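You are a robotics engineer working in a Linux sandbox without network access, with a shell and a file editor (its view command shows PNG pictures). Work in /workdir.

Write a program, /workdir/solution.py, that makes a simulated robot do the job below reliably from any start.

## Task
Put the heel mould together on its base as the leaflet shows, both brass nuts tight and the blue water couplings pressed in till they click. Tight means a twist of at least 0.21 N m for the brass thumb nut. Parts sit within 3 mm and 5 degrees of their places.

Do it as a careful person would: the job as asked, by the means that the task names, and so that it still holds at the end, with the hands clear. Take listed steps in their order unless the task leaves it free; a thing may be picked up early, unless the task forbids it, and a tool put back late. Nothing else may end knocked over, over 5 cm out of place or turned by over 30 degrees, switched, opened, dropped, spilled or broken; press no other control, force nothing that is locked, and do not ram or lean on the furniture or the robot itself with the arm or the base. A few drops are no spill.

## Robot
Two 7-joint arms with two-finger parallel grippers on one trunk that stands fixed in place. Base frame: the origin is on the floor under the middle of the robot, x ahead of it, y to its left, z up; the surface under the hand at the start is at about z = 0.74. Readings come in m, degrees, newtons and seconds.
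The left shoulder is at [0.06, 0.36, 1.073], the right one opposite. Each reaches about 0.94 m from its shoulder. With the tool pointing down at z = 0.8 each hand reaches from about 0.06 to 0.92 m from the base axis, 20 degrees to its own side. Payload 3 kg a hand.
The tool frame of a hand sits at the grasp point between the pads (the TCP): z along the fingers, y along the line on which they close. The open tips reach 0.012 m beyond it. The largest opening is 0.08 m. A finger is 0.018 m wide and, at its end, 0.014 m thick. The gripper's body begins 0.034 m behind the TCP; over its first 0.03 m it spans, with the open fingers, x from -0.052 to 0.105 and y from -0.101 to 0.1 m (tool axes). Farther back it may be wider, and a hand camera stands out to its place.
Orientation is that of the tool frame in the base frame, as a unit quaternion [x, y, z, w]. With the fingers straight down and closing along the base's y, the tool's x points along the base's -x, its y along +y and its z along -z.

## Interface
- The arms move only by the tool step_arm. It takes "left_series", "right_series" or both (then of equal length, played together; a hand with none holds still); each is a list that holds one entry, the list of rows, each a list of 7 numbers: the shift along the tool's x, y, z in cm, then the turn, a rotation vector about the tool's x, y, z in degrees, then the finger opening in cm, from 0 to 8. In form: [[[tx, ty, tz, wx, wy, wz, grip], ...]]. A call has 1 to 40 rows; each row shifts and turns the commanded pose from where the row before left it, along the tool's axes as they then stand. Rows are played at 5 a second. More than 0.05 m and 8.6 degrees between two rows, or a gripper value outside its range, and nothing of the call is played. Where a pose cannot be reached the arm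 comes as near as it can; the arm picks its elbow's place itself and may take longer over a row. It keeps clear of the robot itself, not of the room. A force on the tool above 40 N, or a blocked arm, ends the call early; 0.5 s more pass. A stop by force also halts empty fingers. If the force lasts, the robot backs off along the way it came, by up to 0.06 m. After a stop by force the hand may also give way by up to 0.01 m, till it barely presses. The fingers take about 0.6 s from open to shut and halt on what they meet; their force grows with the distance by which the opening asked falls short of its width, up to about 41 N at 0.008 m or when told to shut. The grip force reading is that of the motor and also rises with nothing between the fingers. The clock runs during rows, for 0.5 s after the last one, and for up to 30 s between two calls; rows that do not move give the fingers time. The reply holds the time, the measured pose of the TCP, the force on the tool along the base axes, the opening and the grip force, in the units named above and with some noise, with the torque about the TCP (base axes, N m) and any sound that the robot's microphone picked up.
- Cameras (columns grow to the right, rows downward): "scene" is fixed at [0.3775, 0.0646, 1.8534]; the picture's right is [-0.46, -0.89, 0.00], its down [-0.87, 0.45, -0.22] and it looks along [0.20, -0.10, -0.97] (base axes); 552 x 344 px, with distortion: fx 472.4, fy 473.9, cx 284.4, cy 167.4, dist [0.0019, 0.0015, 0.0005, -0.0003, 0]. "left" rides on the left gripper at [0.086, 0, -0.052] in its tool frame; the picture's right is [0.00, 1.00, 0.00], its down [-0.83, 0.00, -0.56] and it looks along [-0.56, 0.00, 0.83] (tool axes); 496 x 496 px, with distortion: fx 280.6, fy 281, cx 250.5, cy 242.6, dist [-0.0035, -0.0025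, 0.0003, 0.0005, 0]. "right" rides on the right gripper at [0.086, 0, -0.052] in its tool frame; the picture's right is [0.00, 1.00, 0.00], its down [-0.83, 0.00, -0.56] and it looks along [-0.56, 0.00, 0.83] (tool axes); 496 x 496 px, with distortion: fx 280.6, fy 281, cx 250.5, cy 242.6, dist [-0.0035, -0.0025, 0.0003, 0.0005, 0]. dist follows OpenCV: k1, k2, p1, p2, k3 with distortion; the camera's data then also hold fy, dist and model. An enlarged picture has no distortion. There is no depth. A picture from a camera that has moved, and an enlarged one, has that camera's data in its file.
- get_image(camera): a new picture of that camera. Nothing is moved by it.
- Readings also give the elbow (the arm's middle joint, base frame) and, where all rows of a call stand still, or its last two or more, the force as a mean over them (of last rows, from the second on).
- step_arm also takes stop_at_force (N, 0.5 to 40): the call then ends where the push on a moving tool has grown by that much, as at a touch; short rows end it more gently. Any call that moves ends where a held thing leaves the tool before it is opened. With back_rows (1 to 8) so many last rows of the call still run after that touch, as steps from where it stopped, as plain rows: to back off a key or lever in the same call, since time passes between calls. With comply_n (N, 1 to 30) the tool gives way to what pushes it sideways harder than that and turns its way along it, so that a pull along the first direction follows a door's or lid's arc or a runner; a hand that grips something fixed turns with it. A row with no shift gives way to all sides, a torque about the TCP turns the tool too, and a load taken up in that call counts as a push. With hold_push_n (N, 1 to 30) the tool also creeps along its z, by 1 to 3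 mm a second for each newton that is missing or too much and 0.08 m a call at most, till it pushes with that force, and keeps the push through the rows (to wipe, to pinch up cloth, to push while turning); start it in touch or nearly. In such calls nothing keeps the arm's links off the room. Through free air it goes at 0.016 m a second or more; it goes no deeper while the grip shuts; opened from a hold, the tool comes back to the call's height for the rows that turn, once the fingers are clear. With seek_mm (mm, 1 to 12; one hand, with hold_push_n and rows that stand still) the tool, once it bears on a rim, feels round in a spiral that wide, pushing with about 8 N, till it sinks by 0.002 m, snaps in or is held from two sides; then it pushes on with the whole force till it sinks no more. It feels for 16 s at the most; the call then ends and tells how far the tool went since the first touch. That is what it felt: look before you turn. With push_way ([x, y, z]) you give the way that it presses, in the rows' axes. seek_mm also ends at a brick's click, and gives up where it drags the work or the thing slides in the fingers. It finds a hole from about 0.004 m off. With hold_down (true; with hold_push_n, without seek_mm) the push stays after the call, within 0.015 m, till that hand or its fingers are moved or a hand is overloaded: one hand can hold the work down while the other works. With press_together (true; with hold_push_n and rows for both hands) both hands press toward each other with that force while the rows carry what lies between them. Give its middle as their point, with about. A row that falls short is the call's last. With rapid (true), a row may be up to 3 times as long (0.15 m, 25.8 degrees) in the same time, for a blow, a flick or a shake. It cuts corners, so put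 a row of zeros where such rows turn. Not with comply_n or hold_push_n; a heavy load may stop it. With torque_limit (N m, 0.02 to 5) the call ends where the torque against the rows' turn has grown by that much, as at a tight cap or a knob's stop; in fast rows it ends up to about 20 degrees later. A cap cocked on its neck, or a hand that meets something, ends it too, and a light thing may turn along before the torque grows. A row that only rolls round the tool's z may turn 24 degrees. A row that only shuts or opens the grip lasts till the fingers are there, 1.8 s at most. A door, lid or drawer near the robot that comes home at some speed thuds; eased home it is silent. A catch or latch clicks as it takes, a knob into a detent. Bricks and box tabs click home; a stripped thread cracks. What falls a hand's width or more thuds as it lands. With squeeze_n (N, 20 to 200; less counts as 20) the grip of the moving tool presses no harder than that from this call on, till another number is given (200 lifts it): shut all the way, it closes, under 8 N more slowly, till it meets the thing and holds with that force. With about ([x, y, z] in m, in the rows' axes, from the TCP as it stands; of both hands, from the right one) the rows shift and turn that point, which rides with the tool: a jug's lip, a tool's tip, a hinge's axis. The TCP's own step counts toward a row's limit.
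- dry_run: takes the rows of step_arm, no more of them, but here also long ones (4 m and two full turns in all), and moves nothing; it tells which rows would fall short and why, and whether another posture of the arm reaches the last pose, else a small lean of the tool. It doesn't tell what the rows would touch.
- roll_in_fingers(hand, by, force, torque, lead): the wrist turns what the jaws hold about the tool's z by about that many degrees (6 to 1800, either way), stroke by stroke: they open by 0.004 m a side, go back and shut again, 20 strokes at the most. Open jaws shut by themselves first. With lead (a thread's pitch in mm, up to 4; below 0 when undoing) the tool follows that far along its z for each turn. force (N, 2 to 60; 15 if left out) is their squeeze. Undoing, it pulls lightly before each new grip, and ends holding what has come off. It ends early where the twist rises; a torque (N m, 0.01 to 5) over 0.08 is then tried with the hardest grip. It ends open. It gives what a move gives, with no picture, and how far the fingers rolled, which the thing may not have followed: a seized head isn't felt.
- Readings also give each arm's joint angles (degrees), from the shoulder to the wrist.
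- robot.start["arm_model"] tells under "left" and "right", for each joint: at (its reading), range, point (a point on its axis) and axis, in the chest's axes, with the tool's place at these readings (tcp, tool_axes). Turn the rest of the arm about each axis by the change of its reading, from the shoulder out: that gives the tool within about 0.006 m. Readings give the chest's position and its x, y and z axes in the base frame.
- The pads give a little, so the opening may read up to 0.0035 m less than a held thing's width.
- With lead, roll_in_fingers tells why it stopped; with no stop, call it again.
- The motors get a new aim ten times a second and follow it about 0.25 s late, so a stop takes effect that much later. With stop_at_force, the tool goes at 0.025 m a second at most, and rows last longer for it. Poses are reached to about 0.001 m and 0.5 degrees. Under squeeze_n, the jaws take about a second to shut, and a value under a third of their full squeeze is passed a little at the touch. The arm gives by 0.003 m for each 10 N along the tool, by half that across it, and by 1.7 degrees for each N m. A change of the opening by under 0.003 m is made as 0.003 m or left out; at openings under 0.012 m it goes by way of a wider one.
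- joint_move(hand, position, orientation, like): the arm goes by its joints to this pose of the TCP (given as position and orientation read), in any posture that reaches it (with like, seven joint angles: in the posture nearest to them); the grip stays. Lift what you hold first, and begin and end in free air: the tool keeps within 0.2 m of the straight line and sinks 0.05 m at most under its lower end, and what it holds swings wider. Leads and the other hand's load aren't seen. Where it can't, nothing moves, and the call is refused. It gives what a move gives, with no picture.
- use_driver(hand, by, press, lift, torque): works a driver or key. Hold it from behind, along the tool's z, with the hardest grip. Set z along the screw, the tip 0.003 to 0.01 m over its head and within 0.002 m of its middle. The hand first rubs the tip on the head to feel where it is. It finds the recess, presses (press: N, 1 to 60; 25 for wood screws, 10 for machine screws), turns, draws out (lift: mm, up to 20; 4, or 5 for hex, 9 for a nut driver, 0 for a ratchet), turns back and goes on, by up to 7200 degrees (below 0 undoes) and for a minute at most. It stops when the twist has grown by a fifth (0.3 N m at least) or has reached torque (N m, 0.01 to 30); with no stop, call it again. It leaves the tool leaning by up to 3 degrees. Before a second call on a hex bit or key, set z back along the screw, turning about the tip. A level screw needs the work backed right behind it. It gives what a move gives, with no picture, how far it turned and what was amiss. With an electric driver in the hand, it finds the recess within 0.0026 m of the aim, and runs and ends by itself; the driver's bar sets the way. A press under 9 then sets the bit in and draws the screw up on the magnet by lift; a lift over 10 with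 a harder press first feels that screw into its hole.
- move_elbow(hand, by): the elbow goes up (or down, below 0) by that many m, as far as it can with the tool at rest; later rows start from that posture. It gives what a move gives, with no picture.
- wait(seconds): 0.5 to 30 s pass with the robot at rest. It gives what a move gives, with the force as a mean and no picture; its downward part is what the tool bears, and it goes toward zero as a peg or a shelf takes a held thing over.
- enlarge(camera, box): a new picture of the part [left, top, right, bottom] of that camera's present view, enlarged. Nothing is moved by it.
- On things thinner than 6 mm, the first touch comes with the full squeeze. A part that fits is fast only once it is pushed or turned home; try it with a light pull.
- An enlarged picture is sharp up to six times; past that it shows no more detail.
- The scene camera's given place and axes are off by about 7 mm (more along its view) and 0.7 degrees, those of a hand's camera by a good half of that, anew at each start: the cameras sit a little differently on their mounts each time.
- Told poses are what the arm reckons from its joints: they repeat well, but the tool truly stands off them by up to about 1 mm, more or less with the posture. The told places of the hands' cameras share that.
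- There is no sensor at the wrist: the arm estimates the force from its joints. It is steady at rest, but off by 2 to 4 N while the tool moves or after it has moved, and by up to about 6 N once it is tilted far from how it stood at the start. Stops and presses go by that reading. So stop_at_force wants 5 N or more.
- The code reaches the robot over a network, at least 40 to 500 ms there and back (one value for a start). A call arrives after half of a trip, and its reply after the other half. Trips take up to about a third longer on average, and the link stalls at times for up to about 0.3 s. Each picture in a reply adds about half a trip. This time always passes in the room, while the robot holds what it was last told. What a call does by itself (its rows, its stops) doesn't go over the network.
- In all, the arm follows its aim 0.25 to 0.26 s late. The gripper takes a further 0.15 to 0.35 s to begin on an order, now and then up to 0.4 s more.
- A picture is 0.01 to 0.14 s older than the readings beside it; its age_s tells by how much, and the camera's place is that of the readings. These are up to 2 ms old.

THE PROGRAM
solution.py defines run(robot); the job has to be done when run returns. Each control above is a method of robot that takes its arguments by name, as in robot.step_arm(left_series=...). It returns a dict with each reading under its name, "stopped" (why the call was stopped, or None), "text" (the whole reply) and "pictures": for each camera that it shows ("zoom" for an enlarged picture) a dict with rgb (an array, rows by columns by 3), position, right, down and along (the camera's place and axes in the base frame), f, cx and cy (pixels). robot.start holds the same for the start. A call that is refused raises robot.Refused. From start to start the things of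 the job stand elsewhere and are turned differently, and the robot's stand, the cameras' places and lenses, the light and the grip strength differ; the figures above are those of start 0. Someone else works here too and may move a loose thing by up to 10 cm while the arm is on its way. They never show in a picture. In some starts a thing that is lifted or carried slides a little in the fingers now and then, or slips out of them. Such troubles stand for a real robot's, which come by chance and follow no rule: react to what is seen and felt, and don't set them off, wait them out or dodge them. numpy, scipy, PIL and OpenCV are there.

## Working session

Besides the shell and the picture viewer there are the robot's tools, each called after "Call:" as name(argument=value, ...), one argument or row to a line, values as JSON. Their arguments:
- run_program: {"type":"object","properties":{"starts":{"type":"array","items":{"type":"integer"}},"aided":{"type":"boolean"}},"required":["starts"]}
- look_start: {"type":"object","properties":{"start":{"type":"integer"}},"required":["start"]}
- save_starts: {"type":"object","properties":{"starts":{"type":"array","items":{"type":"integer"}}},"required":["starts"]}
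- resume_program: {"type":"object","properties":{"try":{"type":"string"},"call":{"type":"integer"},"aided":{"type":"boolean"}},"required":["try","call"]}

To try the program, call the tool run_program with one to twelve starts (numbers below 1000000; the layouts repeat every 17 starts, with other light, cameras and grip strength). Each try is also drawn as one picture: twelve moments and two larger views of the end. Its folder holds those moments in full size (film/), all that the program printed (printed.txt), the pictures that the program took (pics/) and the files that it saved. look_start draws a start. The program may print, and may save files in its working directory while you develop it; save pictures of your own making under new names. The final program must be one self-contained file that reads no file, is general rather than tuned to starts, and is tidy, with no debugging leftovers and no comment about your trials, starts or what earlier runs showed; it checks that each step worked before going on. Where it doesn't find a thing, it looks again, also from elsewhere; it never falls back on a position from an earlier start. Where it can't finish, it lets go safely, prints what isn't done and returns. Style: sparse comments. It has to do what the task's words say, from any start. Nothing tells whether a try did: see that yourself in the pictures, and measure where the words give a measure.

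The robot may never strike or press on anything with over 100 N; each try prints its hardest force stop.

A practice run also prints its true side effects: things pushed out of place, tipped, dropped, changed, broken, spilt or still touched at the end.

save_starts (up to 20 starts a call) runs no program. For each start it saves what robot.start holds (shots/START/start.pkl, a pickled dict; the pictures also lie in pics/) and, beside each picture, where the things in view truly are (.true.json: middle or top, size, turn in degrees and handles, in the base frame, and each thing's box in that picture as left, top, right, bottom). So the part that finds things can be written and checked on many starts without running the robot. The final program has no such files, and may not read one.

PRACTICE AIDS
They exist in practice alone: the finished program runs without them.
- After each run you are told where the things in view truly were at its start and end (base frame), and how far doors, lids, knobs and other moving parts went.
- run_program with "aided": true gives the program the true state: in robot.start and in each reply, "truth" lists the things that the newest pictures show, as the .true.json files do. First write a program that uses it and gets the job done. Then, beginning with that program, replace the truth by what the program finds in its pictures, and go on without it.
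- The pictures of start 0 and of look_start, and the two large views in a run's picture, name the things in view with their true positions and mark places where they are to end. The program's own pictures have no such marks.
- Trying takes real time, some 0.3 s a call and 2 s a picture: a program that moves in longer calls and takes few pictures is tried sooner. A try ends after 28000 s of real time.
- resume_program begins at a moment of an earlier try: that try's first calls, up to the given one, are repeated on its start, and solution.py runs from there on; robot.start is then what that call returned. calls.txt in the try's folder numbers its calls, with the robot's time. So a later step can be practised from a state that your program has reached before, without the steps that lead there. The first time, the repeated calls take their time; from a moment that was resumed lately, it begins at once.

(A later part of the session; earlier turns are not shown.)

```bash
cd /workdir && cat src/e_bench.py
```

```text
CELL = 2 * MM
COUNTS = {RACK: 2, PLATE: 1, PIN: 2, CAVITY: 4, LOCK: 2, SEAT: 2, PILLAR: 2, NUT: 2, SPRUE: 2, COUPLING: 2}
MAIN_STUFF = {CAVITY: GREY, SEAT: DARK, LOCK: BRASS, NUT: BRASS, SPRUE: COPPER, COUPLING: BLUE, PIN: DARK, PILLAR: GREY}


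class Thing:
    def __init__(self, shape, pose):
        self.shape, self.pose, self.slot = shape, pose, None
        self.fast, self.done, self.high, self.tries = False, False, 0.0, 0

    @property
    def middle(self):
        return self.pose(self.shape.middle)

    @property
    def height(self):
        return height_of(self.shape, self.pose)


def height_of(shape, pose):
    """How high over the table its lowest point is, in mm."""
    return (pose(shape.hull)[:, 2].min() - TABLE) / MM


def laid(shape, R):
    """The attitudes in which a part can rest, each reached from this one by the shortest turn; the nearest first."""
    if shape.period:
        ups = [*np.eye(3), *-np.eye(3)]
    else:
        ups = [turn(Z, heading(R[2])) @ (np.hypot(*rest[2, :2]), 0, rest[2, 2]) for rest in shape.rests]
    return [swing(R @ up, Z) @ R for up in sorted(ups, key=lambda up: -up @ R[2])]


def lies_flat(shape, pose):
    """Whether it rests on the table itself."""
    return height_of(shape, pose) < 1.5 and angle(laid(shape, pose.R)[0][2], pose.R[2]) < (1 if shape is PLATE else 2.5)


def squared(shape, pose):
    """The pose put into the way of resting that it is close to, if there is one, and onto the table if it is that low."""
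    axis = max(pose.R.T if shape.period else pose.R.T[2:], key=lambda a: abs(a[2]))
    if abs(axis[2]) > (0.9998 if shape is PLATE else 0.99):
        pose = pose.turned(swing(axis * np.sign(axis[2]), Z), pose(shape.middle))
    return shape.resting(pose.R, pose(shape.middle), TABLE) if height_of(shape, pose) < 1.5 else pose


def best_fit(fits):
    return max(fits, key=lambda fit: fit[0].weight, default=(Verdict(0, 0, -9), None))


def cell_of(points):
    """Rows and columns in the maps made by from_above."""
    cells = np.clip(np.round((points[..., :2] - Relief.LOW) / CELL).astype(int), 0, np.array(Relief.SIZE) // 2 - 1)
    return cells[..., 0], cells[..., 1]


def from_above(views, layers, height):
    """The mean of the views' layers on a level plane, and how many views show each cell."""
    size = (Relief.SIZE[1] // 2, Relief.SIZE[0] // 2)
    total = np.zeros((*size[::-1], 2), np.float32)
    for view, (layer, valid) in zip(views, layers):
        camera = view.camera
        lens = np.c_[view.f / 2 * np.eye(3)[:, :2], np.r_[(view.centre - 0.5) / 2, 1]]
        H = lens @ np.c_[camera.R[1] * CELL, camera.R[0] * CELL, camera.local(np.r_[Relief.LOW, TABLE + height * MM])]
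        both = np.dstack([layer * valid / 255, valid]).astype(np.float32)
        total += cv2.warpPerspective(both, H, size, flags=cv2.WARP_INVERSE_MAP | cv2.INTER_LINEAR)
    return total[..., 0] / np.maximum(total[..., 1], 0.5), total[..., 1]


def tints(views, stuff):
    return [(view.stuff[stuff], view.hand > 1) for view in views]


def peaks(image, apart, least, most=30):
    """The places (in m) of the highest local maxima of a map made by from_above."""
    rows, cols = np.nonzero((image >= cv2.dilate(image, disc(apart))) & (image > least))
    found = []
    for i in np.argsort(-image[rows, cols]):
        place = Relief.LOW + CELL * np.array([rows[i], cols[i]])
        if len(found) < most and all(np.linalg.norm(place - other) > apart * CELL for other in found):
            found.append(place)
    return found


def specks(views, stuff):
    """Points in space at which several views agree on a small patch of one colour."""
    heights, layers = np.arange(12, 150, 4), tints(views, stuff)
    maps = np.array([cv2.GaussianBlur(share * (count > 1.5), (0, 0), 3) for share, count in (from_above(views, layers, h) for h in heights)])
    return [np.r_[p, TABLE + heights[maps[(..., *cell_of(p))].argmax()] * MM] for p in peaks(maps.max(0), 12, 0.3, 8)]


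def slabs(views, stuff, width, length, height, yaws, most):
    """Rough poses of oblongs of one colour on the mat."""
    tint, mat = from_above(views, tints(views, stuff), height)[0], from_above(views, tints(views, MAT), height)[0]
    half = int(np.hypot(width, length) / 4 + 12)
    cells = grid(range(-half, half + 1), range(-half, half + 1), [0]) * 2
    best, best_yaw = np.zeros((2, *tint.shape), np.float32)
    for yaw in yaws:
        out = (np.abs(cells @ turn(Z, yaw))[:, :2] - (width / 2, length / 2)).max(1).reshape(2 * half + 1, -1)
        inner, halo = (out < 0) / (out < 0).sum(), ((out > 2) & (out < 16)) / ((out > 2) & (out < 16)).sum()
        score = cv2.filter2D(tint - 0.3 * mat, -1, inner - halo)
        best_yaw[score > best], best = yaw, np.maximum(score, best)
    return [Pose(turn(Z, best_yaw[cell_of(p)]), (*p, TABLE)) for p in peaks(best, 30, 0.4, most)]


def calibrate(views, base):
    """Finds how each camera truly sits on its hand, from where the base appears in its pictures."""
    arms, bare = list({view.arm.side: view.arm for view in views}.values()), Relief()
    views = [v for v in views if v.find(base(BASE.points))[2].mean() > 0.3]
    spread = np.tile([3, 3, 7, 6, 6, 6, 0.6, 0.6, 0.6], len(arms))

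    def unpack(x):
        own = dict(zip(arms, x[3:].reshape(-1, 9) * MM))
        return (Pose(turn(Z, x[2]) @ first.R, first.p + (x[0] * MM, x[1] * MM, 0)),
                {arm: Pose().twisted(own[arm][:6], np.zeros(3)) for arm in arms}, {arm: own[arm][6:] for arm in arms})

    def misses(x):
        pose, mounts, bias = unpack(x)
        off = np.concatenate([((v.pixel(pose(marks) + bias[v.arm], v.told @ mounts[v.arm]) - seen) * scale).ravel()
                              for v, marks, seen, scale in sightings]) / 0.4
        return np.r_[np.sign(off) * np.sqrt(4 * np.log1p(off ** 2 / 4)), x[3:] / spread]

    first, x = base, np.zeros(3 + len(spread))
    for reach, turns, doubt in ((16, (-2, 0, 2), (4, 4, 3, 0.4, 0.4, 2)), (4.5, (0,), (2, 2, 1, 0.2, 0.2, 1)),
                                (0, (0,), (1, 1, 0.5, 0.1, 0.1, 0.3))):
        sightings = []
        for view in views:
            pose = settle(BASE, base, [view], bare, reach, turns, doubt)
            if judge(BASE, pose, [view], bare, 0.7).edges > 0.4:
                shown = BASE.points[view.find(pose(BASE.points))[2]]
                marks = shown.mean(0) + np.outer((-1, 1), Y * shown[:, 1].std())
                scale = np.linalg.norm(pose(marks[0]) - view.camera.p) / view.f / MM
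                sightings.append((view, marks, view.pixel(pose(marks)), scale))
        if min(sum(s[0].arm is arm for s in sightings) for arm in arms) < 4:
            raise Trouble('the base is not seen well enough to calibrate the cameras')
        x = least_squares(misses, x).x
        base, mounts, _ = unpack(x)
        for arm in arms:
            arm.mount = mounts[arm]
    note('calibrate', len(sightings), len(views), x[3:].round(1), np.abs(misses(x)[:4 * len(sightings)]).mean() * 0.4)
    return base


def silhouette(view, things, grow=2):
    mask = np.zeros(view.hand.shape, np.uint8)
    for thing in things:
        for piece in thing.shape.pieces:
            points = thing.pose(piece)
            if view.camera.local(points)[:, 2].min() > 0.01:
                cv2.fillConvexPoly(mask, cv2.convexHull((view.pixel(points) / 2).astype(np.int32)), 1)
    depth = (view.camera.p[2] - TABLE) / max(0.3, -view.camera.R[2, 2])
    return cv2.dilate(mask, disc(min(10, int(grow * MM * view.f / depth / 2) + 1))) > 0


def blends_in(thing, views, layers):
    """The share of a thing's surroundings that has its own colour."""
    around = [np.zeros(1)]
    for view, (layer, valid) in zip(views, layers):
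        if view.find(thing.middle)[2]:
            around.append(layer[silhouette(view, [thing], 6) & ~silhouette(view, [thing], 2) & valid])
    return np.concatenate(around).mean() / 255


def best_views(views, point, most):
    """Those that show the point largest, and not at their rim."""
    around = point + corners((-8, -8, 0), (8, 8, 0)) * MM
    shown = [v for v in views if v.find(around)[2].all()]
    return sorted(shown, key=lambda v: np.linalg.norm(point - v.camera.p) / v.f)[:most]


class Bench:
    """What is known to stand on the table."""

    def __init__(self, arms):
        self.arms, self.things, self.base = arms, [], None
        self.leads, self.sought_at, self.hunches, self.mirages = [], [], [], []
        self.clutter = np.zeros(Relief.SIZE, np.float32)
        self.top = np.ones((Relief.SIZE[0] // 2, Relief.SIZE[1] // 2), np.uint8)

    def add(self, shape, pose):
        self.things.append(Thing(shape, pose))
        return self.things[-1]

    def all(self, shape):
        return [thing for thing in self.things if thing.shape is shape]

    def missing(self):
        return [shape for shape, count in COUNTS.items() if len(self.all(shape)) < count]

    def loose(self):
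        return [t for t in self.things if t.slot is None and t.shape not in (BASE, LEAFLET, RACK)]

    def lose(self, thing):
        self.things.remove(thing)
        self.leads.append(thing.middle)

    def doubt(self, thing):
        """Forgets a thing that may never have been there."""
        self.mirages.append((thing.shape, thing.middle))
        self.lose(thing)

    def riders(self, thing):
        """The loose parts that lie on it."""
        own = Relief([thing])
        return [t for t in self.loose() if t.height > thing.height + 2 and (own.map[own.cells(t.pose(t.shape.hull))] > 0).any()]

    def by_mould(self, point):
        return (np.abs(self.base.pose.local(point)[:2]) < (0.1, 0.2)).all()

    def relief(self, *but, least=0.0):
        return Relief([thing for thing in self.things if thing not in but], np.maximum(self.clutter, least))

    def solids(self, *but):
        return Relief([thing for thing in self.things if thing not in but])

    def overlaps(self, shape, pose, *but):
        skin = pose(shape.skin[:200] - 1.4 * MM * shape.normals[:200])
        for thing in self.things:
            if thing not in but and np.linalg.norm(thing.middle - skin[0]) < thing.shape.radius + 2 * shape.radius:
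                if thing.shape.inside(thing.pose.local(skin)).mean() > 0.04:
                    return True
        return False

    def find_large(self, shape, views, poses):
        """Adds the racks or the plate at those of the poses that the views bear out."""
        relief = self.solids()
        for verdict, pose in sorted(((judge(shape, pose, views, relief, 0.7), pose) for pose in poses), key=lambda f: -f[0].weight):
            note('  large', shape.name, pose.p.round(4), heading(pose.R[:, 0]), angle(pose.R[:, 2], Z), *verdict)
            free = self.plausible(shape, pose) and not self.overlaps(shape, pose, *self.loose())
            if verdict.good and shape in self.missing() and free:
                note('found', shape.name)
                self.add(shape, pose)

    def find_racks(self, views):
        poses = slabs(views, WOOD, 44, 164, 26, np.arange(0, 180, 5), 6) if RACK in self.missing() else ()
        self.find_large(RACK, views, [settle(RACK, pose, views, self.solids(), 7, (-2, 0, 2)) for pose in poses])

    def find_plate(self, views):
        """By its outline if it lies on the mat, by its two blue rings if it lies on other things."""
        if PLATE not in self.missing():
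            return
        relief = self.solids()
        poses = [settle(PLATE, pose, views, relief, 7, (-2, 0, 2)) for pose in slabs(views, GREY, 52, 286, 12, np.arange(0, 180, 2.5), 6)]
        for a, b in itertools.combinations(specks(views, BLUE), 2):
            if abs(np.linalg.norm(a - b) / MM - 2 * PORT_Y) < 10:
                y, near = unit(a - b), best_views(views, (a + b) / 2, 6)
                x = unit(np.cross(y, Z))
                rolled = [Pose(np.c_[x, y, np.cross(x, y)] @ turn(Y, roll), (a + b) / 2) @ Pose(p=-0.015 * Z) for roll in range(-48, 49, 8)]
                rough = ranked(PLATE, rolled, square(4, 2, range(-6, 7, 2)), near, relief, 150, 1.5)[0][1]
                poses.append(squared(PLATE, refine(PLATE, refine(PLATE, rough, near, relief, LOOSE, (4, 3)), views, relief, LOOSE)))
        self.find_large(PLATE, views, poses)

    def map_table(self, views):
        mat = from_above(views, tints(views, MAT), 0)[0] > 0.7
        _, labels, stats, _ = cv2.connectedComponentsWithStats(cv2.erode(mat.astype(np.uint8), disc(2)))
        rows, cols = np.nonzero(labels == 1 + stats[1:, cv2.CC_STAT_AREA].argmax())
        self.top = cv2.fillConvexPoly(np.zeros_like(self.top), cv2.convexHull(np.c_[cols, rows].astype(np.int32)), 1)

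    @property
    def rim(self):
        """A map of how far it is to the table's edge."""
        return cv2.distanceTransform(self.top, cv2.DIST_L2, 5) * CELL

    def map_clutter(self, views):
        """Whatever is not mat and not a known thing is taken to fill all the room that the pictures leave it."""
        layers = [(np.uint8(255) * (view.stuff[MAT] < 100), (view.hand > 1) & ~silhouette(view, self.things, 4)) for view in views]
        clutter, standing = np.zeros(self.top.shape, np.float32), None
        for height in range(5, 80, 10):
            share, count = from_above(views, layers, height)
            filled = cv2.morphologyEx(((share > 0.8) & (count > 0.9) & (self.top > 0)).astype(np.uint8), cv2.MORPH_OPEN, disc(3))
            standing = cv2.dilate(filled, disc(8)) if standing is None else standing
            clutter[(filled & standing) > 0] = (height + 10) * MM
        self.clutter = cv2.resize(clutter, Relief.SIZE[::-1], interpolation=cv2.INTER_NEAREST)

    def plausible(self, shape, pose):
        middle = pose(shape.middle)
        x, y, _ = self.all(LEAFLET)[0].pose.local(middle)
        return (self.rim[cell_of(middle)] > 8 * MM and height_of(shape, pose) > -2 and (x < 0.003 or abs(y) > 0.205)
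                and min(np.linalg.norm(middle - arm.shoulder) for arm in self.arms) < 0.97
                and sum(other is shape and np.linalg.norm(middle - place) < 0.015 for other, place in self.mirages) < 2)

    def identify(self, shape, spot, views, relief, rests, floors=(0,), reach=12, tilted=False):
        """The pose of a part near the spot that the pictures bear out best, with their verdict."""
        views, fits = best_views(views, np.r_[spot[:2], TABLE + 0.015 + np.mean(floors) * MM], 4), []
        for pose in hunt(shape, rests, spot, views[:3], relief, reach * max(1, shape.radius / 0.025), floors, tilted) if views else ():
            raised = tilted or height_of(shape, pose) > 2
            pose = refine(shape, pose, views, relief, LOOSE if raised else FLAT)
            if self.plausible(shape, pose) and not self.overlaps(shape, pose):
                verdict, odd = judge(shape, pose, views, relief, 0.6), abs(pose.R[2, 2] - shape.rests[0][2, 2]) > 0.1
                fits.append((verdict._replace(weight=verdict.weight - 0.5 * (int(odd) + raised + tilted)), pose))
        return best_fit(fits)

    def examine(self, shape, spot, views, relief, depth, reach=12):
        """The best fit near a spot. Depth 0 tries the usual way of lying first, 1 all flat ways, 2 tilted ones too."""
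        fits = [self.identify(shape, spot, views, relief, shape.rests if depth else shape.rests[:1], reach=reach)]
        if not depth and fits[0][0].weight > 0:
            fits.append(self.identify(shape, fits[0][1](shape.middle), views, relief, shape.rests[1:], reach=8))
        under = -relief.gap(np.r_[spot[:2], TABLE] + square(reach + (depth == 2) * shape.radius / MM / 2, 4)) / MM
        under = np.where(under < 100, under, 0)
        low, high = max(0, min(under.min(), under.max() - 30)), under.max()
        if high > 3 and (depth or fits[0][0].weight > 0):
            floors = np.arange(high, max(low, high - 33, 2), -3)
            fits.append(self.identify(shape, spot, views, relief, shape.rests, np.union1d(floors, np.round(under)), reach))
        if depth == 2 and high > 3 and best_fit(fits)[0].edges < 0.7:
            floors = np.arange(max(0, low - 14), high + 4, 4)
            fits.append(self.identify(shape, spot, views, relief, shape.tilts, floors, reach, True))
        return best_fit(fits)

    def refit(self, thing, views):
        """A known thing's pose in new views, with their verdict; where they are in doubt, other ways of lying are tried too."""
        shape, old, relief = thing.shape, squared(thing.shape, thing.pose), self.solids(thing)
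        doubt = FLAT if lies_flat(shape, old) else LOOSE if len(views) > 1 else (2, 2, 1, 1, 1, 4)
        pose = settle(shape, old, views, relief, 5, doubt=doubt)
        verdict = judge(shape, pose, views, relief, 0.6)
        if shape is not PLATE and (verdict.edges < 0.78 or old.R[2, 2] < 0.9):
            self.things.remove(thing)
            if len(views) > 1:
                other = self.examine(shape, thing.middle, views, relief, 1 + (verdict.edges < 0.65))
            else:
                other = self.identify(shape, thing.middle, views, relief, shape.rests, (max(0, thing.height),))
            self.things.append(thing)
            if other[0].edges > verdict.edges + 0.05:
                return other
        return verdict, pose

    def verify(self, thing, views):
        """Keeps a new find only if close views of it bear it out."""
        verdict, pose = self.refit(thing, views)
        note('  verify', thing.shape.name, pose(thing.shape.middle).round(3), *verdict, *thing.shape.apart(pose, thing.pose))
        if verdict.firm:
            thing.pose = pose
        else:
            self.mirages.append((thing.shape, thing.middle))
            self.things.remove(thing)

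    def review(self, views):
        """Forgets the things that the views show to be gone. While a part is missing, it may just be hiding those in the mould."""
        for thing in [thing for thing in self.things if thing.shape not in (BASE, LEAFLET) and not (thing.slot and self.missing())]:
            shape, relief, edges = thing.shape, self.solids(thing), []
            for view in best_views(views, thing.middle, 3):
                shown = sum(len(s.points) for s in sights(shape, thing.pose, [view], relief))
                if shown > max(20, 0.25 * len(shape.points)) and np.linalg.norm(thing.middle - view.camera.p) < 0.42:
                    edges.append(judge(shape, settle(shape, thing.pose, [view], relief, 3), [view], relief, 0.7).edges)
            note('  review', thing.shape.name, np.round(edges, 2)) if edges and max(edges) < 0.6 else 0
            if edges and max(edges) < 0.42 and (len(edges) > 1 or not thing.slot):
                note('gone', thing.shape.name, thing.middle.round(3))
                self.lose(thing)

    def update(self, views):
        """A plate that is not accounted for would hide things and be mistaken for others, so it comes first."""
        self.find_plate(views)
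        if PLATE not in self.missing():
            self.review(views)
            self.find(views)

    def seating(self, thing, views):
        """The pose of a part that should be in its slot, but may sit high or aside; with the share of its edges seen."""
        shape, relief, fits = thing.shape, self.solids(thing), []
        for shifts, doubt in ((np.zeros((1, 3)), (0.5, 0.5, 1)), (square(0, 1, range(28)), (0.4, 0.4, 3)), (square(12, 1.5), (3, 3, 0.4))):
            start = thing.pose.shifted(shifts[scan(shape, thing.pose, shifts, views, relief, 100).argmax()])
            pose = refine(shape, start, views, relief, (*doubt, 1, 1, 1))
            fits.append((judge(shape, pose, views, relief).edges - 0.04 * len(fits), pose))
        shot(views[-1], [(shape, max(fits, key=lambda fit: fit[0])[1])], 'seat')
        note('  seated', np.round([f[0] for f in fits], 2), ((max(fits, key=lambda fit: fit[0])[1](shape.middle) - thing.middle) / MM).round(1), thing.fast)
        return max(fits, key=lambda fit: fit[0])

    def place_of(self, slot):
        return self.all(slot.host)[0].pose @ slot.local

    def find_in_socket(self, shape, place, views, least):
        """Adds a part that stands in a hole, even askew or not all the way down."""
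        views, relief, pivot = best_views(views, place(shape.middle), 4), self.solids(), place.p + 0.01 * Z
        poses = [place] + [place.turned(turn(level(way), lean), pivot) for lean in (4, 8, 12) for way in range(0, 360, 240 // lean)]
        fits = []
        for rough in [place] + [pose for _, pose in ranked(shape, poses, square(1.5, 1.5, range(0, 16, 2)), views, relief)[:3]]:
            pose = refine(shape, rough, views, relief, (1, 1, 2, 1.5, 1.5, 1))
            verdict = judge(shape, pose, views, relief, 0.7)
            if self.plausible(shape, pose) and not self.overlaps(shape, pose, *self.all(RACK)) and verdict.weight > 2.2:
                fits.append((verdict._replace(weight=verdict.edges - 0.1 * (rough is not place)), pose))
        verdict, pose = best_fit(fits)
        note('  socket', shape.name, place.p.round(3), pose and angle(pose.R[:, 2], Z), pose and (pose.p[2] - place.p[2]) / MM, *verdict)
        if verdict.edges > least:
            self.add(shape, pose)

    def find(self, views):
        """Adds missing things that the views show: on the mat first, then on top of other things."""
        self.find_racks(views)
        self.find_plate(views)
        for rack, end in itertools.product(self.all(RACK), (-1, 1)):
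            place = rack.pose @ Pose(p=(0, end * 0.06, 0.004))
            if PILLAR in self.missing() and not self.overlaps(PILLAR, place, rack):
                self.find_in_socket(PILLAR, place, views, 0.45)
        for depth, shape in itertools.product((0, 1), MAIN_STUFF):
            if shape in self.missing() and views:
                self.find_kind(shape, views, depth)

    def find_kind(self, shape, views, depth, spots=None):
        """Fits a kind of part at the spots, or else where its colour shows; what comes close is kept as a hunch."""
        stuff, relief = MAIN_STUFF[shape], self.solids()
        hiding = [t for t in self.things if not depth or t.shape is LEAFLET or (t.shape.stuff == stuff).mean() > 0.5]
        masks = [silhouette(view, hiding) for view in views]
        layers = [(view.stuff[stuff] * ~mask, (view.hand > 1) & ~mask) for view, mask in zip(views, masks)]
        tall, size = np.ptp(shape.hull[:, 2]) / MM, min(shape.radius, 0.03) / CELL
        heights = range(8, 130, 12) if depth else (12,) if shape is PILLAR else (0.9 * tall, 0.5 * tall)
        maps = (from_above(views, layers, height)[0] for height in heights)
        blobs = np.max([cv2.GaussianBlur(t, (0, 0), size / 3) - cv2.GaussianBlur(t, (0, 0), size * 1.2) * 1.5 for t in maps], 0)
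        if spots is None:
            spots = peaks(blobs * self.top, max(5, int(size / 2)), 0.12, 3 + 3 * (COUNTS[shape] - len(self.all(shape))))
            spots += self.sought_at if depth else []
        fits = [(*self.examine(shape, spot, views, relief, depth, 12 + 4 * depth), spot) for spot in spots]
        for verdict, pose, spot in sorted(fits, key=lambda fit: -fit[0].weight):
            blend = 0.3 if pose is None else blends_in(Thing(shape, pose), views, layers)
            good = verdict.good and verdict.weight > (3.5, 2.2, 3)[depth] and (blend < 0.35 or verdict.edges > 0.7 - depth / 20)
            if pose is not None: note('found' if good else '  no', shape.name, pose(shape.middle).round(4), int(angle(pose.R[:, 2], Z)), *verdict, blend, depth)
            if good and shape in self.missing() and not self.overlaps(shape, pose):
                self.add(shape, pose)
            elif depth < 2 and (pose is None or not self.overlaps(shape, pose)):
                point = pose(shape.middle) if verdict.weight > 0.8 else np.r_[spot, TABLE + 0.012 - relief.gap(np.r_[spot, TABLE])]
                self.hunches.append((max(verdict.weight, 0) + 3 * blobs[cell_of(spot)] - 3 * blend - 1.5 * depth, shape, point))
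```

```bash
cd /workdir && cat src/c_arm.py && cat t31.py off.py && cat e10.py && cat build.sh res.sh
```

```text
DOWN = np.diag([-1.0, 1.0, -1.0])
OPEN = 0.08
EASY_JOINTS = (0, -25, 0, 137, 0, 68, 0)


class Trouble(Exception):
    """A step did not go as planned."""


class Mishap(Trouble):
    """A part slipped or was moved, through no fault of the plan."""


class Halt(Exception):
    """The job cannot go on."""


def attitude(yaw, lean=0.0):
    """Fingers down, the camera toward the robot at yaw 0; a lean over 0 lifts the camera's side."""
    return turn(Z, yaw) @ turn(Y, lean) @ DOWN


class Arm:
    def __init__(self, robot, state, side):
        self.robot, self.state, self.side = robot, state, side
        model = state['arm_model'][side]
        self.shoulder = np.add(state['chest position'], model['point'][0])
        self.sign, self.sense = np.sign(self.shoulder[1]), -np.sign(np.dot(model['axis'][6], model['tool_axes'][2]))
        self.rolls = np.sort(self.sense * np.array(model['range'][6]))
        self.grip, self.aim, self.snaps = OPEN, self.pose, 0
        picture = state['pictures'][side]
        camera = np.transpose([picture['right'], picture['down'], picture['along']])
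        self.lens = self.pose.inv() @ Pose(Rotation.from_matrix(camera).as_matrix(), picture['position'])
        self.mount, self.cast = Pose(), colour_cast(picture['rgb'])

    def read(self, name):
        return np.array(self.state[f'{self.side}_{name}'], float)

    @property
    def pose(self):
        return Pose(Rotation.from_quat(self.read('orientation')).as_matrix(), self.read('position'))

    def call(self, control, **arguments):
        try:
            reply = getattr(self.robot, control)(**arguments)
        except self.robot.Refused as refusal:
            raise Trouble(f'the robot refused: {refusal}')
        self.state.update({k: v for k, v in reply.items() if k != 'pictures'})
        if 'heard' in reply['text']: note('  HEARD', heard(self), self.state['clock'])
        self.snaps += any(sound in reply['text'] for sound in ('snap', 'click'))
        return reply

    def act(self, control, **arguments):
        """A control that moves the hand by itself."""
        reply = self.call(control, hand=self.side, **arguments)
        self.aim = self.pose
        return reply

    def split(self, pose):
        """The tool's tilt and its yaw, counted the way round that the last joint allows."""
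        tilt = swing(-Z, pose.R[:, 2])
        middle = heading(pose.p - self.shoulder) + self.rolls.mean()
        return rotvec(tilt), middle + wrap(heading(-tilt.T @ pose.R[:, 0]) - middle)

    def posture(self, R, p):
        """For many tool poses: how awkward each is (inf if out of reach), and points in the wrist and forearm."""
        z = R[..., 2]
        wrist = flange = p - 0.207 * z - self.shoulder
        for _ in range(6):
            span = np.linalg.norm(wrist, axis=1, keepdims=True)
            out = wrist / span
            up = unit(Z - out * out[:, 2:])
            drop = np.arccos(np.clip((0.3928 ** 2 + span ** 2 - 0.3266 ** 2) / (2 * 0.3928 * span), -1, 1)) + np.radians(12.1)
            forearm = out * np.cos(drop) - up * np.sin(drop)
            back = unit(z * (forearm * z).sum(1, keepdims=True) - forearm)
            wrist = 0.3 * wrist + 0.7 * (flange + 0.088 * back)
        span = np.linalg.norm(wrist, axis=1)
        bend = np.degrees(np.arccos(np.clip((forearm * z).sum(1), -1, 1)))
        roll = np.degrees(np.arctan2((R[..., 1] * back).sum(1), (R[..., 0] * back).sum(1)))
        roll = np.abs(wrap(roll - self.rolls.mean())) - np.ptp(self.rolls) / 2
        near = np.linalg.norm((p - self.shoulder)[:, :2], axis=1)
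        twist = np.degrees(np.arccos(np.clip((np.cross(back, z) * np.cross(out, up)).sum(1), -1, 1)))
        cost = (1.5 * ramp(span, 0.68, 0.716) + ramp(span, 0.36, 0.27) + ramp(bend, 30, 12) + 1.5 * ramp(roll, -40, -12)
                + 4 * ramp(twist, 55, 110) + ramp(near, 0.42, 0.3) + 2 * ramp(-p[:, 1] * self.sign, 0, 0.3))
        cost[(span > 0.716) | (span < 0.27) | (bend < 12) | (bend > 150) | (roll > -12) | (twist > 130) | (near < 0.3)] = np.inf
        self.dbg = span, bend, roll
        return cost, self.limb(self.shoulder + wrist, forearm, np.cross(back, z))

    def limb(self, wrist, along, hinge):
        return np.stack([wrist - a * along + b * self.sign * hinge for a in (0, 0.08, 0.16) for b in (0, 0.075)], -2)

    @property
    def forearm(self):
        """Those points as they stand now, by the joints' readings."""
        bend, roll = self.read('joint angles')[5:]
        back, z = self.pose.R @ level(self.sense * roll), self.pose.R[:, 2]
        return self.limb(self.pose.p - 0.207 * z + 0.088 * back, turn(np.cross(back, z), bend) @ z, np.cross(back, z))

    def between(self, a, b, step, bend):
        (tilt_a, yaw_a), (tilt_b, yaw_b) = self.split(a), self.split(b)
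        tilting, yawing = np.degrees(np.linalg.norm(tilt_b - tilt_a)), abs(yaw_b - yaw_a)
        turning = np.sqrt(tilting ** 2 + yawing ** 2 + tilting * yawing * max(map(np.linalg.norm, (tilt_a, tilt_b))))
        n = int(np.ceil(max(np.linalg.norm(b.p - a.p) / step, turning / bend, 1)))
        return [Pose(Rotation.from_rotvec(tilt_a + t * (tilt_b - tilt_a)).as_matrix() @ attitude(yaw_a + t * (yaw_b - yaw_a)),
                     a.p + t * (b.p - a.p)) for t in np.arange(1, n + 1) / n]

    def rows(self, stops, step, bend):
        rows, at = [], self.aim
        for stop in stops:
            for pose in self.between(at, stop, step, bend):
                move, at = at.inv() @ pose, pose
                rows.append([*(move.p * 100), *np.degrees(rotvec(move.R)), self.grip * 100])
        return np.array(rows).tolist()

    def play(self, rows, end, **options):
        """Rows start from the commanded pose, which is not told: it is reckoned, and drawn toward the readings."""
        for i in range(0, len(rows), 40):
            reply = self.call('step_arm', **{self.side + '_series': [rows[i:i + 40]]}, **options)
            if reply['stopped']:
                break
        miss = np.r_[self.pose.p - end.p, rotvec(self.pose.R @ end.R.T)]
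        lost = reply['stopped'] or 'hold_push_n' in options or np.linalg.norm(miss[:3]) > 6 * MM
        self.aim = self.pose if lost else end.twisted(0.25 * miss, end.p)
        return reply

    def look(self, point, span):
        """An enlarged picture about the point, that wide there."""
        picture = self.state['pictures'][self.side]
        q = (self.pose @ self.lens @ self.mount).local(point)
        size = np.array(picture['rgb'].shape[1::-1]) - 1
        half = np.clip(span / 2 * picture['f'] / q[2], size.min() / 12 + 1, size.min() / 2)
        middle = np.clip(np.array([picture['cx'], picture['cy']]) + picture['f'] * q[:2] / q[2], half, size - half)
        return self.view(*(middle - half), *(middle + half))

    def view(self, *box):
        note_view(self)
        return View(self.robot.enlarge(camera=self.side, box=[int(v) for v in box])['pictures']['zoom'], self)

    def aiming(self, point, distance, R):
        """The tool pose in which the camera looks straight at the point."""
        return Pose(R, point - R @ self.lens(distance * Z))

    def go(self, *stops, step=0.04, bend=8.0, **options):
        return self.play(self.rows(stops, step, bend), stops[-1], **options)

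    def can(self, *stops):
        """Whether the robot says that it reaches all of these in turn."""
        try:
            reply = self.robot.dry_run(**{self.side + '_series': [self.rows(stops, 0.25, 40)]})
        except self.robot.Refused:
            note('  dry refused')
            return False
        if 'fall short' in reply['text']: note('  short', reply['text'][:200])
        return 'fall short' not in reply['text']

    def stay(self, n=2, **options):
        return self.go(*[self.aim] * n, **options)

    def open(self, width):
        self.grip = float(np.clip(width, 0, OPEN))
        self.stay(4)

    def press(self, force, aside):
        """Pushes straight down, however the tool leans, and shifts aside meanwhile."""
        return self.go(*[self.aim.shifted(aside)] * 6, hold_push_n=force, push_way=(-self.aim.R[2]).tolist())

    @property
    def width(self):
        return float(self.read('gripper_width'))

    @property
    def home(self):
        return Pose(attitude(self.sign * 20), (0.45, self.sign * 0.5, TABLE + 0.38))

    @property
    def swivel(self):
        """How far the elbow has swung aside from its highest place."""
        out = unit(self.pose((0, 0, -0.207)) - self.shoulder)
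        return angle(np.cross(out, Z), np.cross(out, self.read('elbow') - self.shoulder))

    @property
    def is_wound(self):
        return self.swivel > 30 or np.abs(self.read('joint angles')[[0, 2]]).max() > 65

    def unwind(self):
        self.act('joint_move', position=self.home.p.tolist(), orientation=Rotation.from_matrix(self.home.R).as_quat().tolist(),
                 like=list(EASY_JOINTS))

    def effort(self, pose):
        return np.linalg.norm(pose.p - self.pose.p) + abs(self.split(pose)[1] - self.split(self.pose)[1]) / 300
from off import *
for tr,c,t0,spot in (('035_start92','385.7',365,(.625,-.104)),('035_start101','395.4',372,(.665,.012))):
    job=ck(f'{tr}/ck_{c}.pkl'); B=job.bench; base=B.base.pose
    V=views_of(tr,job,t0,float(c)+.1); t1=time.time(); B.find_kind(PIN,V[-3:],1,[np.array(spot)]); print(len(V),time.time()-t1)
    for t in B.riders(B.base):
        print(tr,t.shape.name,(base.local(t.middle)/MM).round(1),(base.R.T@t.pose.R[:,2]).round(2),t.height)
        t0=time.time(); D=job.planner.drags(t); print(len(D),round(time.time()-t0,1))
        if D:
            d=D[0]; way=d.end.p-d.start.p; print(d.cost,d.arm.side,desc(d.start),(base.R.T@way/MM).round(1),((d.start.p-t.middle)/MM).round(1))
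            p0=t.pose
            for k in (.5,.75,.88,.94,1):
                t.pose=p0.shifted(k*way*(1,1,0)); print(k,job.planner.can_take(t),len(job.planner.drags(t)))
"offline harness"
import pickle,glob,sys,time,json,re,os
for f in sorted(glob.glob('/workdir/src/[a-y]_*.py')): exec(compile(open(f).read(),f,'exec'))
from mont import mont
np.set_printoptions(suppress=True,linewidth=170)
def load(f):
    start,out,*rest=pickle.load(open(f,"rb")); globals()["BASE0"]=Pose(*rest); st=dict(start); arms={s:Arm(None,st,s) for s in ('left','right')}; views=[]
    for side,pic,state in out:
        st.update({k:v for k,v in state.items() if k!='pictures'}); views.append(View(pic,arms[side]))
    return arms,views
def draw(v,things,relief=None,k=2):
    im=cv2.resize((255*(rgb_of(v)/255.)**0.75).astype(np.uint8),None,fx=k,fy=k)
    for sh,T in things:
        for s in sights(sh,T,[v],relief or Relief()):
            P=T(s.points); t=s.tangents@T.R.T*sh.pitch*MM*.3
            for a,b in zip(v.pixel(P-t),v.pixel(P+t)):
                cv2.line(im,tuple((((a+.5)*k-.5)*16).astype(int).tolist()),tuple((((b+.5)*k-.5)*16).astype(int).tolist()),(255,0,0),1,cv2.LINE_AA,4)
    return im[::-1,::-1].copy()
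PAL=np.array([(40,70,110),(200,200,200),(70,40,70),(255,220,0),(255,80,30),(0,60,255),(150,110,70)])
def paint(v):
    s=v.stuff/255.; s=s*np.array([1,1,1.05,1,1,1,.9])[:,None,None]
    im=(PAL[s.argmax(0)]*s.max(0).clip(0,1)[...,None]).astype(np.uint8); im[v.hand<9]=(0,120,0); return cv2.resize(im[::-1,::-1],None,fx=2,fy=2)
SH={s.name:s for s in (BASE,PLATE,CAVITY,PIN,LOCK,SEAT,PILLAR,NUT,SPRUE,COUPLING,RACK,LEAFLET)}
def world(d):
    arms,views=load(d+'/survey.pkl'); th,cl,top,m=pickle.load(open(d+'/world.pkl','rb')); W=Bench(); W.clutter,W.top=cl,top
    for n,R,p in th: W.add(SH[n],Pose(R,p))
    W.base=W.things[0]
    for s,a in arms.items(): a.mount=Pose(*m[s])
    return arms,views,W
def crops(views,P,things,n=3,half=45,relief=None):
    out=[]
    for v in best_views(views,np.array(P),n):
        im=draw(v,things,relief,4); u=(495-v.pixel(np.array(P)))*4
        out.append(cv2.getRectSubPix(im,(half*8,half*8),(float(u[0]),float(u[1]))))
    return out
from PIL import Image
def ck(path):
    return restore(None,path)
def zooms(tr,t0,t1=1e9):
    ns=sorted(int(os.path.basename(f).split('_')[0]) for f in glob.glob(f'runs/{tr}/pics/*_zoom.png')); ts=[float(l.split()[1]) for l in open(f'runs/{tr}/calls.txt') if 'enlarge' in l][-len(ns):]
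    return [n for n,t in zip(ns,ts) if t0<t<t1]
def pic(tr,n,arm,width=.08):
    p=json.load(open(f'runs/{tr}/pics/{n:03d}_zoom.json')); p['rgb']=np.array(Image.open(f'runs/{tr}/pics/{n:03d}_zoom.png').convert('RGB'))
    arm.state[arm.side+'_gripper_width']=width; return View(p,arm)
def views_of(tr,job,t0,t1=1e9):
    ns=sorted(int(os.path.basename(f).split('_')[0]) for f in glob.glob(f'runs/{tr}/pics/*_zoom.png')); A={a.side:a for a in job.arms}
    if os.path.exists(f'runs/{tr}/views.txt'):
        L=[l.split() for l in open(f'runs/{tr}/views.txt')]
        return [pic(tr,n,A[s],float(w)) for n,(s,w,t) in zip(ns[-len(L):],L) if t0<float(t)<t1]
    return [pic(tr,n,A['left' if json.load(open(f'runs/{tr}/pics/{n:03d}_zoom.json'))['position'][1]>0.03 else 'right']) for n in zooms(tr,t0,t1)]
def replay(tr):
    "job with the survey's views (no detection yet) and the rough base"
    L=int(tr.split('start')[1])%17
    class R: start=pickle.load(open(f'shots/{L}/start.pkl','rb'))
    job=Job(R); ns=sorted(int(os.path.basename(f).split('_')[0]) for f in glob.glob(f'runs/{tr}/pics/*_zoom.png')); A={a.side:a for a in job.arms}
    for a in job.arms: a.cast=colour_cast(np.array(Image.open(f'runs/{tr}/pics/000_{a.side}.png').convert('RGB')))
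    Ls=[l.split() for l in open(f'runs/{tr}/views.txt')]; views=[]; base=None; n0=0
    while base is None:
        two=[pic(tr,ns[n0+i],A['left']) for i in (0,1)]; views+=two; n0+=2
        for pose in slabs(views, DARK, 90, 300, 22, np.arange(-45, 46, 2.5), 3):
            pose = settle(BASE, pose, two, Relief.BARE, 8, (-2, 0, 2), LOOSE)
            if base is None and judge(BASE, pose, two, Relief.BARE, 1).good: base=Pose(turn(Z, heading(pose.R[:, 0])), (*pose.p[:2], TABLE))
    views=[]; last=None
    for n,(s,w,t) in list(zip(ns,Ls))[n0:]:
        p=json.load(open(f'runs/{tr}/pics/{n:03d}_zoom.json'))
        views.append(pic(tr,n,A[s],float(w)))
        if s=='right' and len(views)>8 and all(v.arm.side=='right' and v.camera.p[2]<TABLE+.305 for v in views[-6:]) or len(views)>=40: break
    return job,views,base
def truth_of(L):
    truth={}
    for f in glob.glob(f'shots/{L}/pics/*.true.json'):
        for x in json.load(open(f))['things']: truth[tuple(x['centre'])]=x['name']
    return truth
def save_job(job,f):
    cwd=os.getcwd(); os.chdir(os.path.dirname(f)); job.arms[0].state['clock']=0.0; checkpoint(job); os.chdir(cwd)
ST0=pickle.load(open('/workdir/shots/0/start.pkl','rb'))
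def fk(side,q):
    m=ST0['arm_model'][side]; T=Pose(p=ST0['chest position']); ax=[]
    for p,a,d in zip(m['point'],m['axis'],np.subtract(q,m['at'])):
        ax.append((T(p),T.R@a)); T=T@Pose().turned(turn(a,d),np.array(p))
    return T@Pose(np.transpose(m['tool_axes']),m['tcp']),ax


def run(robot):
    import random
    job = Job(robot); W = job.worker; play = Arm.play; seen = []; count = collections.Counter()
    def dropping(arm, rows, end, **options):
        if W.held and W.move.thing.shape is not PLATE and not options and np.abs(np.array(rows)[:, :2]).sum() > 8 and not any(m is W.move for m in seen):
            seen.append(W.move); shape = W.move.thing.shape
            moving = np.flatnonzero(np.linalg.norm(np.array(rows)[:, :2], axis=1) > 0.3)
            if W.move.goal.slot and not count[shape] and sum(count.values()) < 5 and len(moving) and random.random() < (0.45 if shape is PILLAR else 0.1 if shape is CAVITY else 0.25):
                count[shape] += 1
                k = int(moving[0] + min(1, random.uniform(0.15, 1.25)) * (moving[-1] + 2 - moving[0]))
                w = min(8, arm.width * 100 + 1.5)
                rows = rows[:k] + [r[:6] + [w] for r in rows[k:k + 1]] + [[0] * 6 + [w]] * 3 + [[0] * 6 + [0.0]] * 5
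                reply = play(arm, rows, end); arm.aim = arm.pose
                note('INJECT Retry', shape.name, arm.pose.p.round(3), arm.width, arm.state['clock'])
                return reply
        return play(arm, rows, end, **options)
    Arm.play = dropping
    try:
        job.survey()
        job.assemble()
    except (Trouble, Halt) as trouble:
        print('Giving up:', trouble)
    job.finish()
#!/bin/bash
cat src/[a-y]_*.py "$@" > solution.py
#!/bin/bash
# res.sh TRY CLOCK [body.py] : builds solution.py that resumes from that checkpoint; prints the call number
cat src/[a-y]_*.py > solution.py
cat >> solution.py <<EOT

def run(robot):
    job = restore(robot, '$1/ck_$2.pkl')
    try:
        body(job)
    except (Trouble, Halt) as trouble:
        print('Giving up:', trouble)
        job.finish()
def body(job):
    job.assemble(); job.finish()
EOT
[ -n "$3" ] && cat $3 >> solution.py
grep -n " $2" runs/$1/calls.txt | cut -c1-100 | tail -3
```

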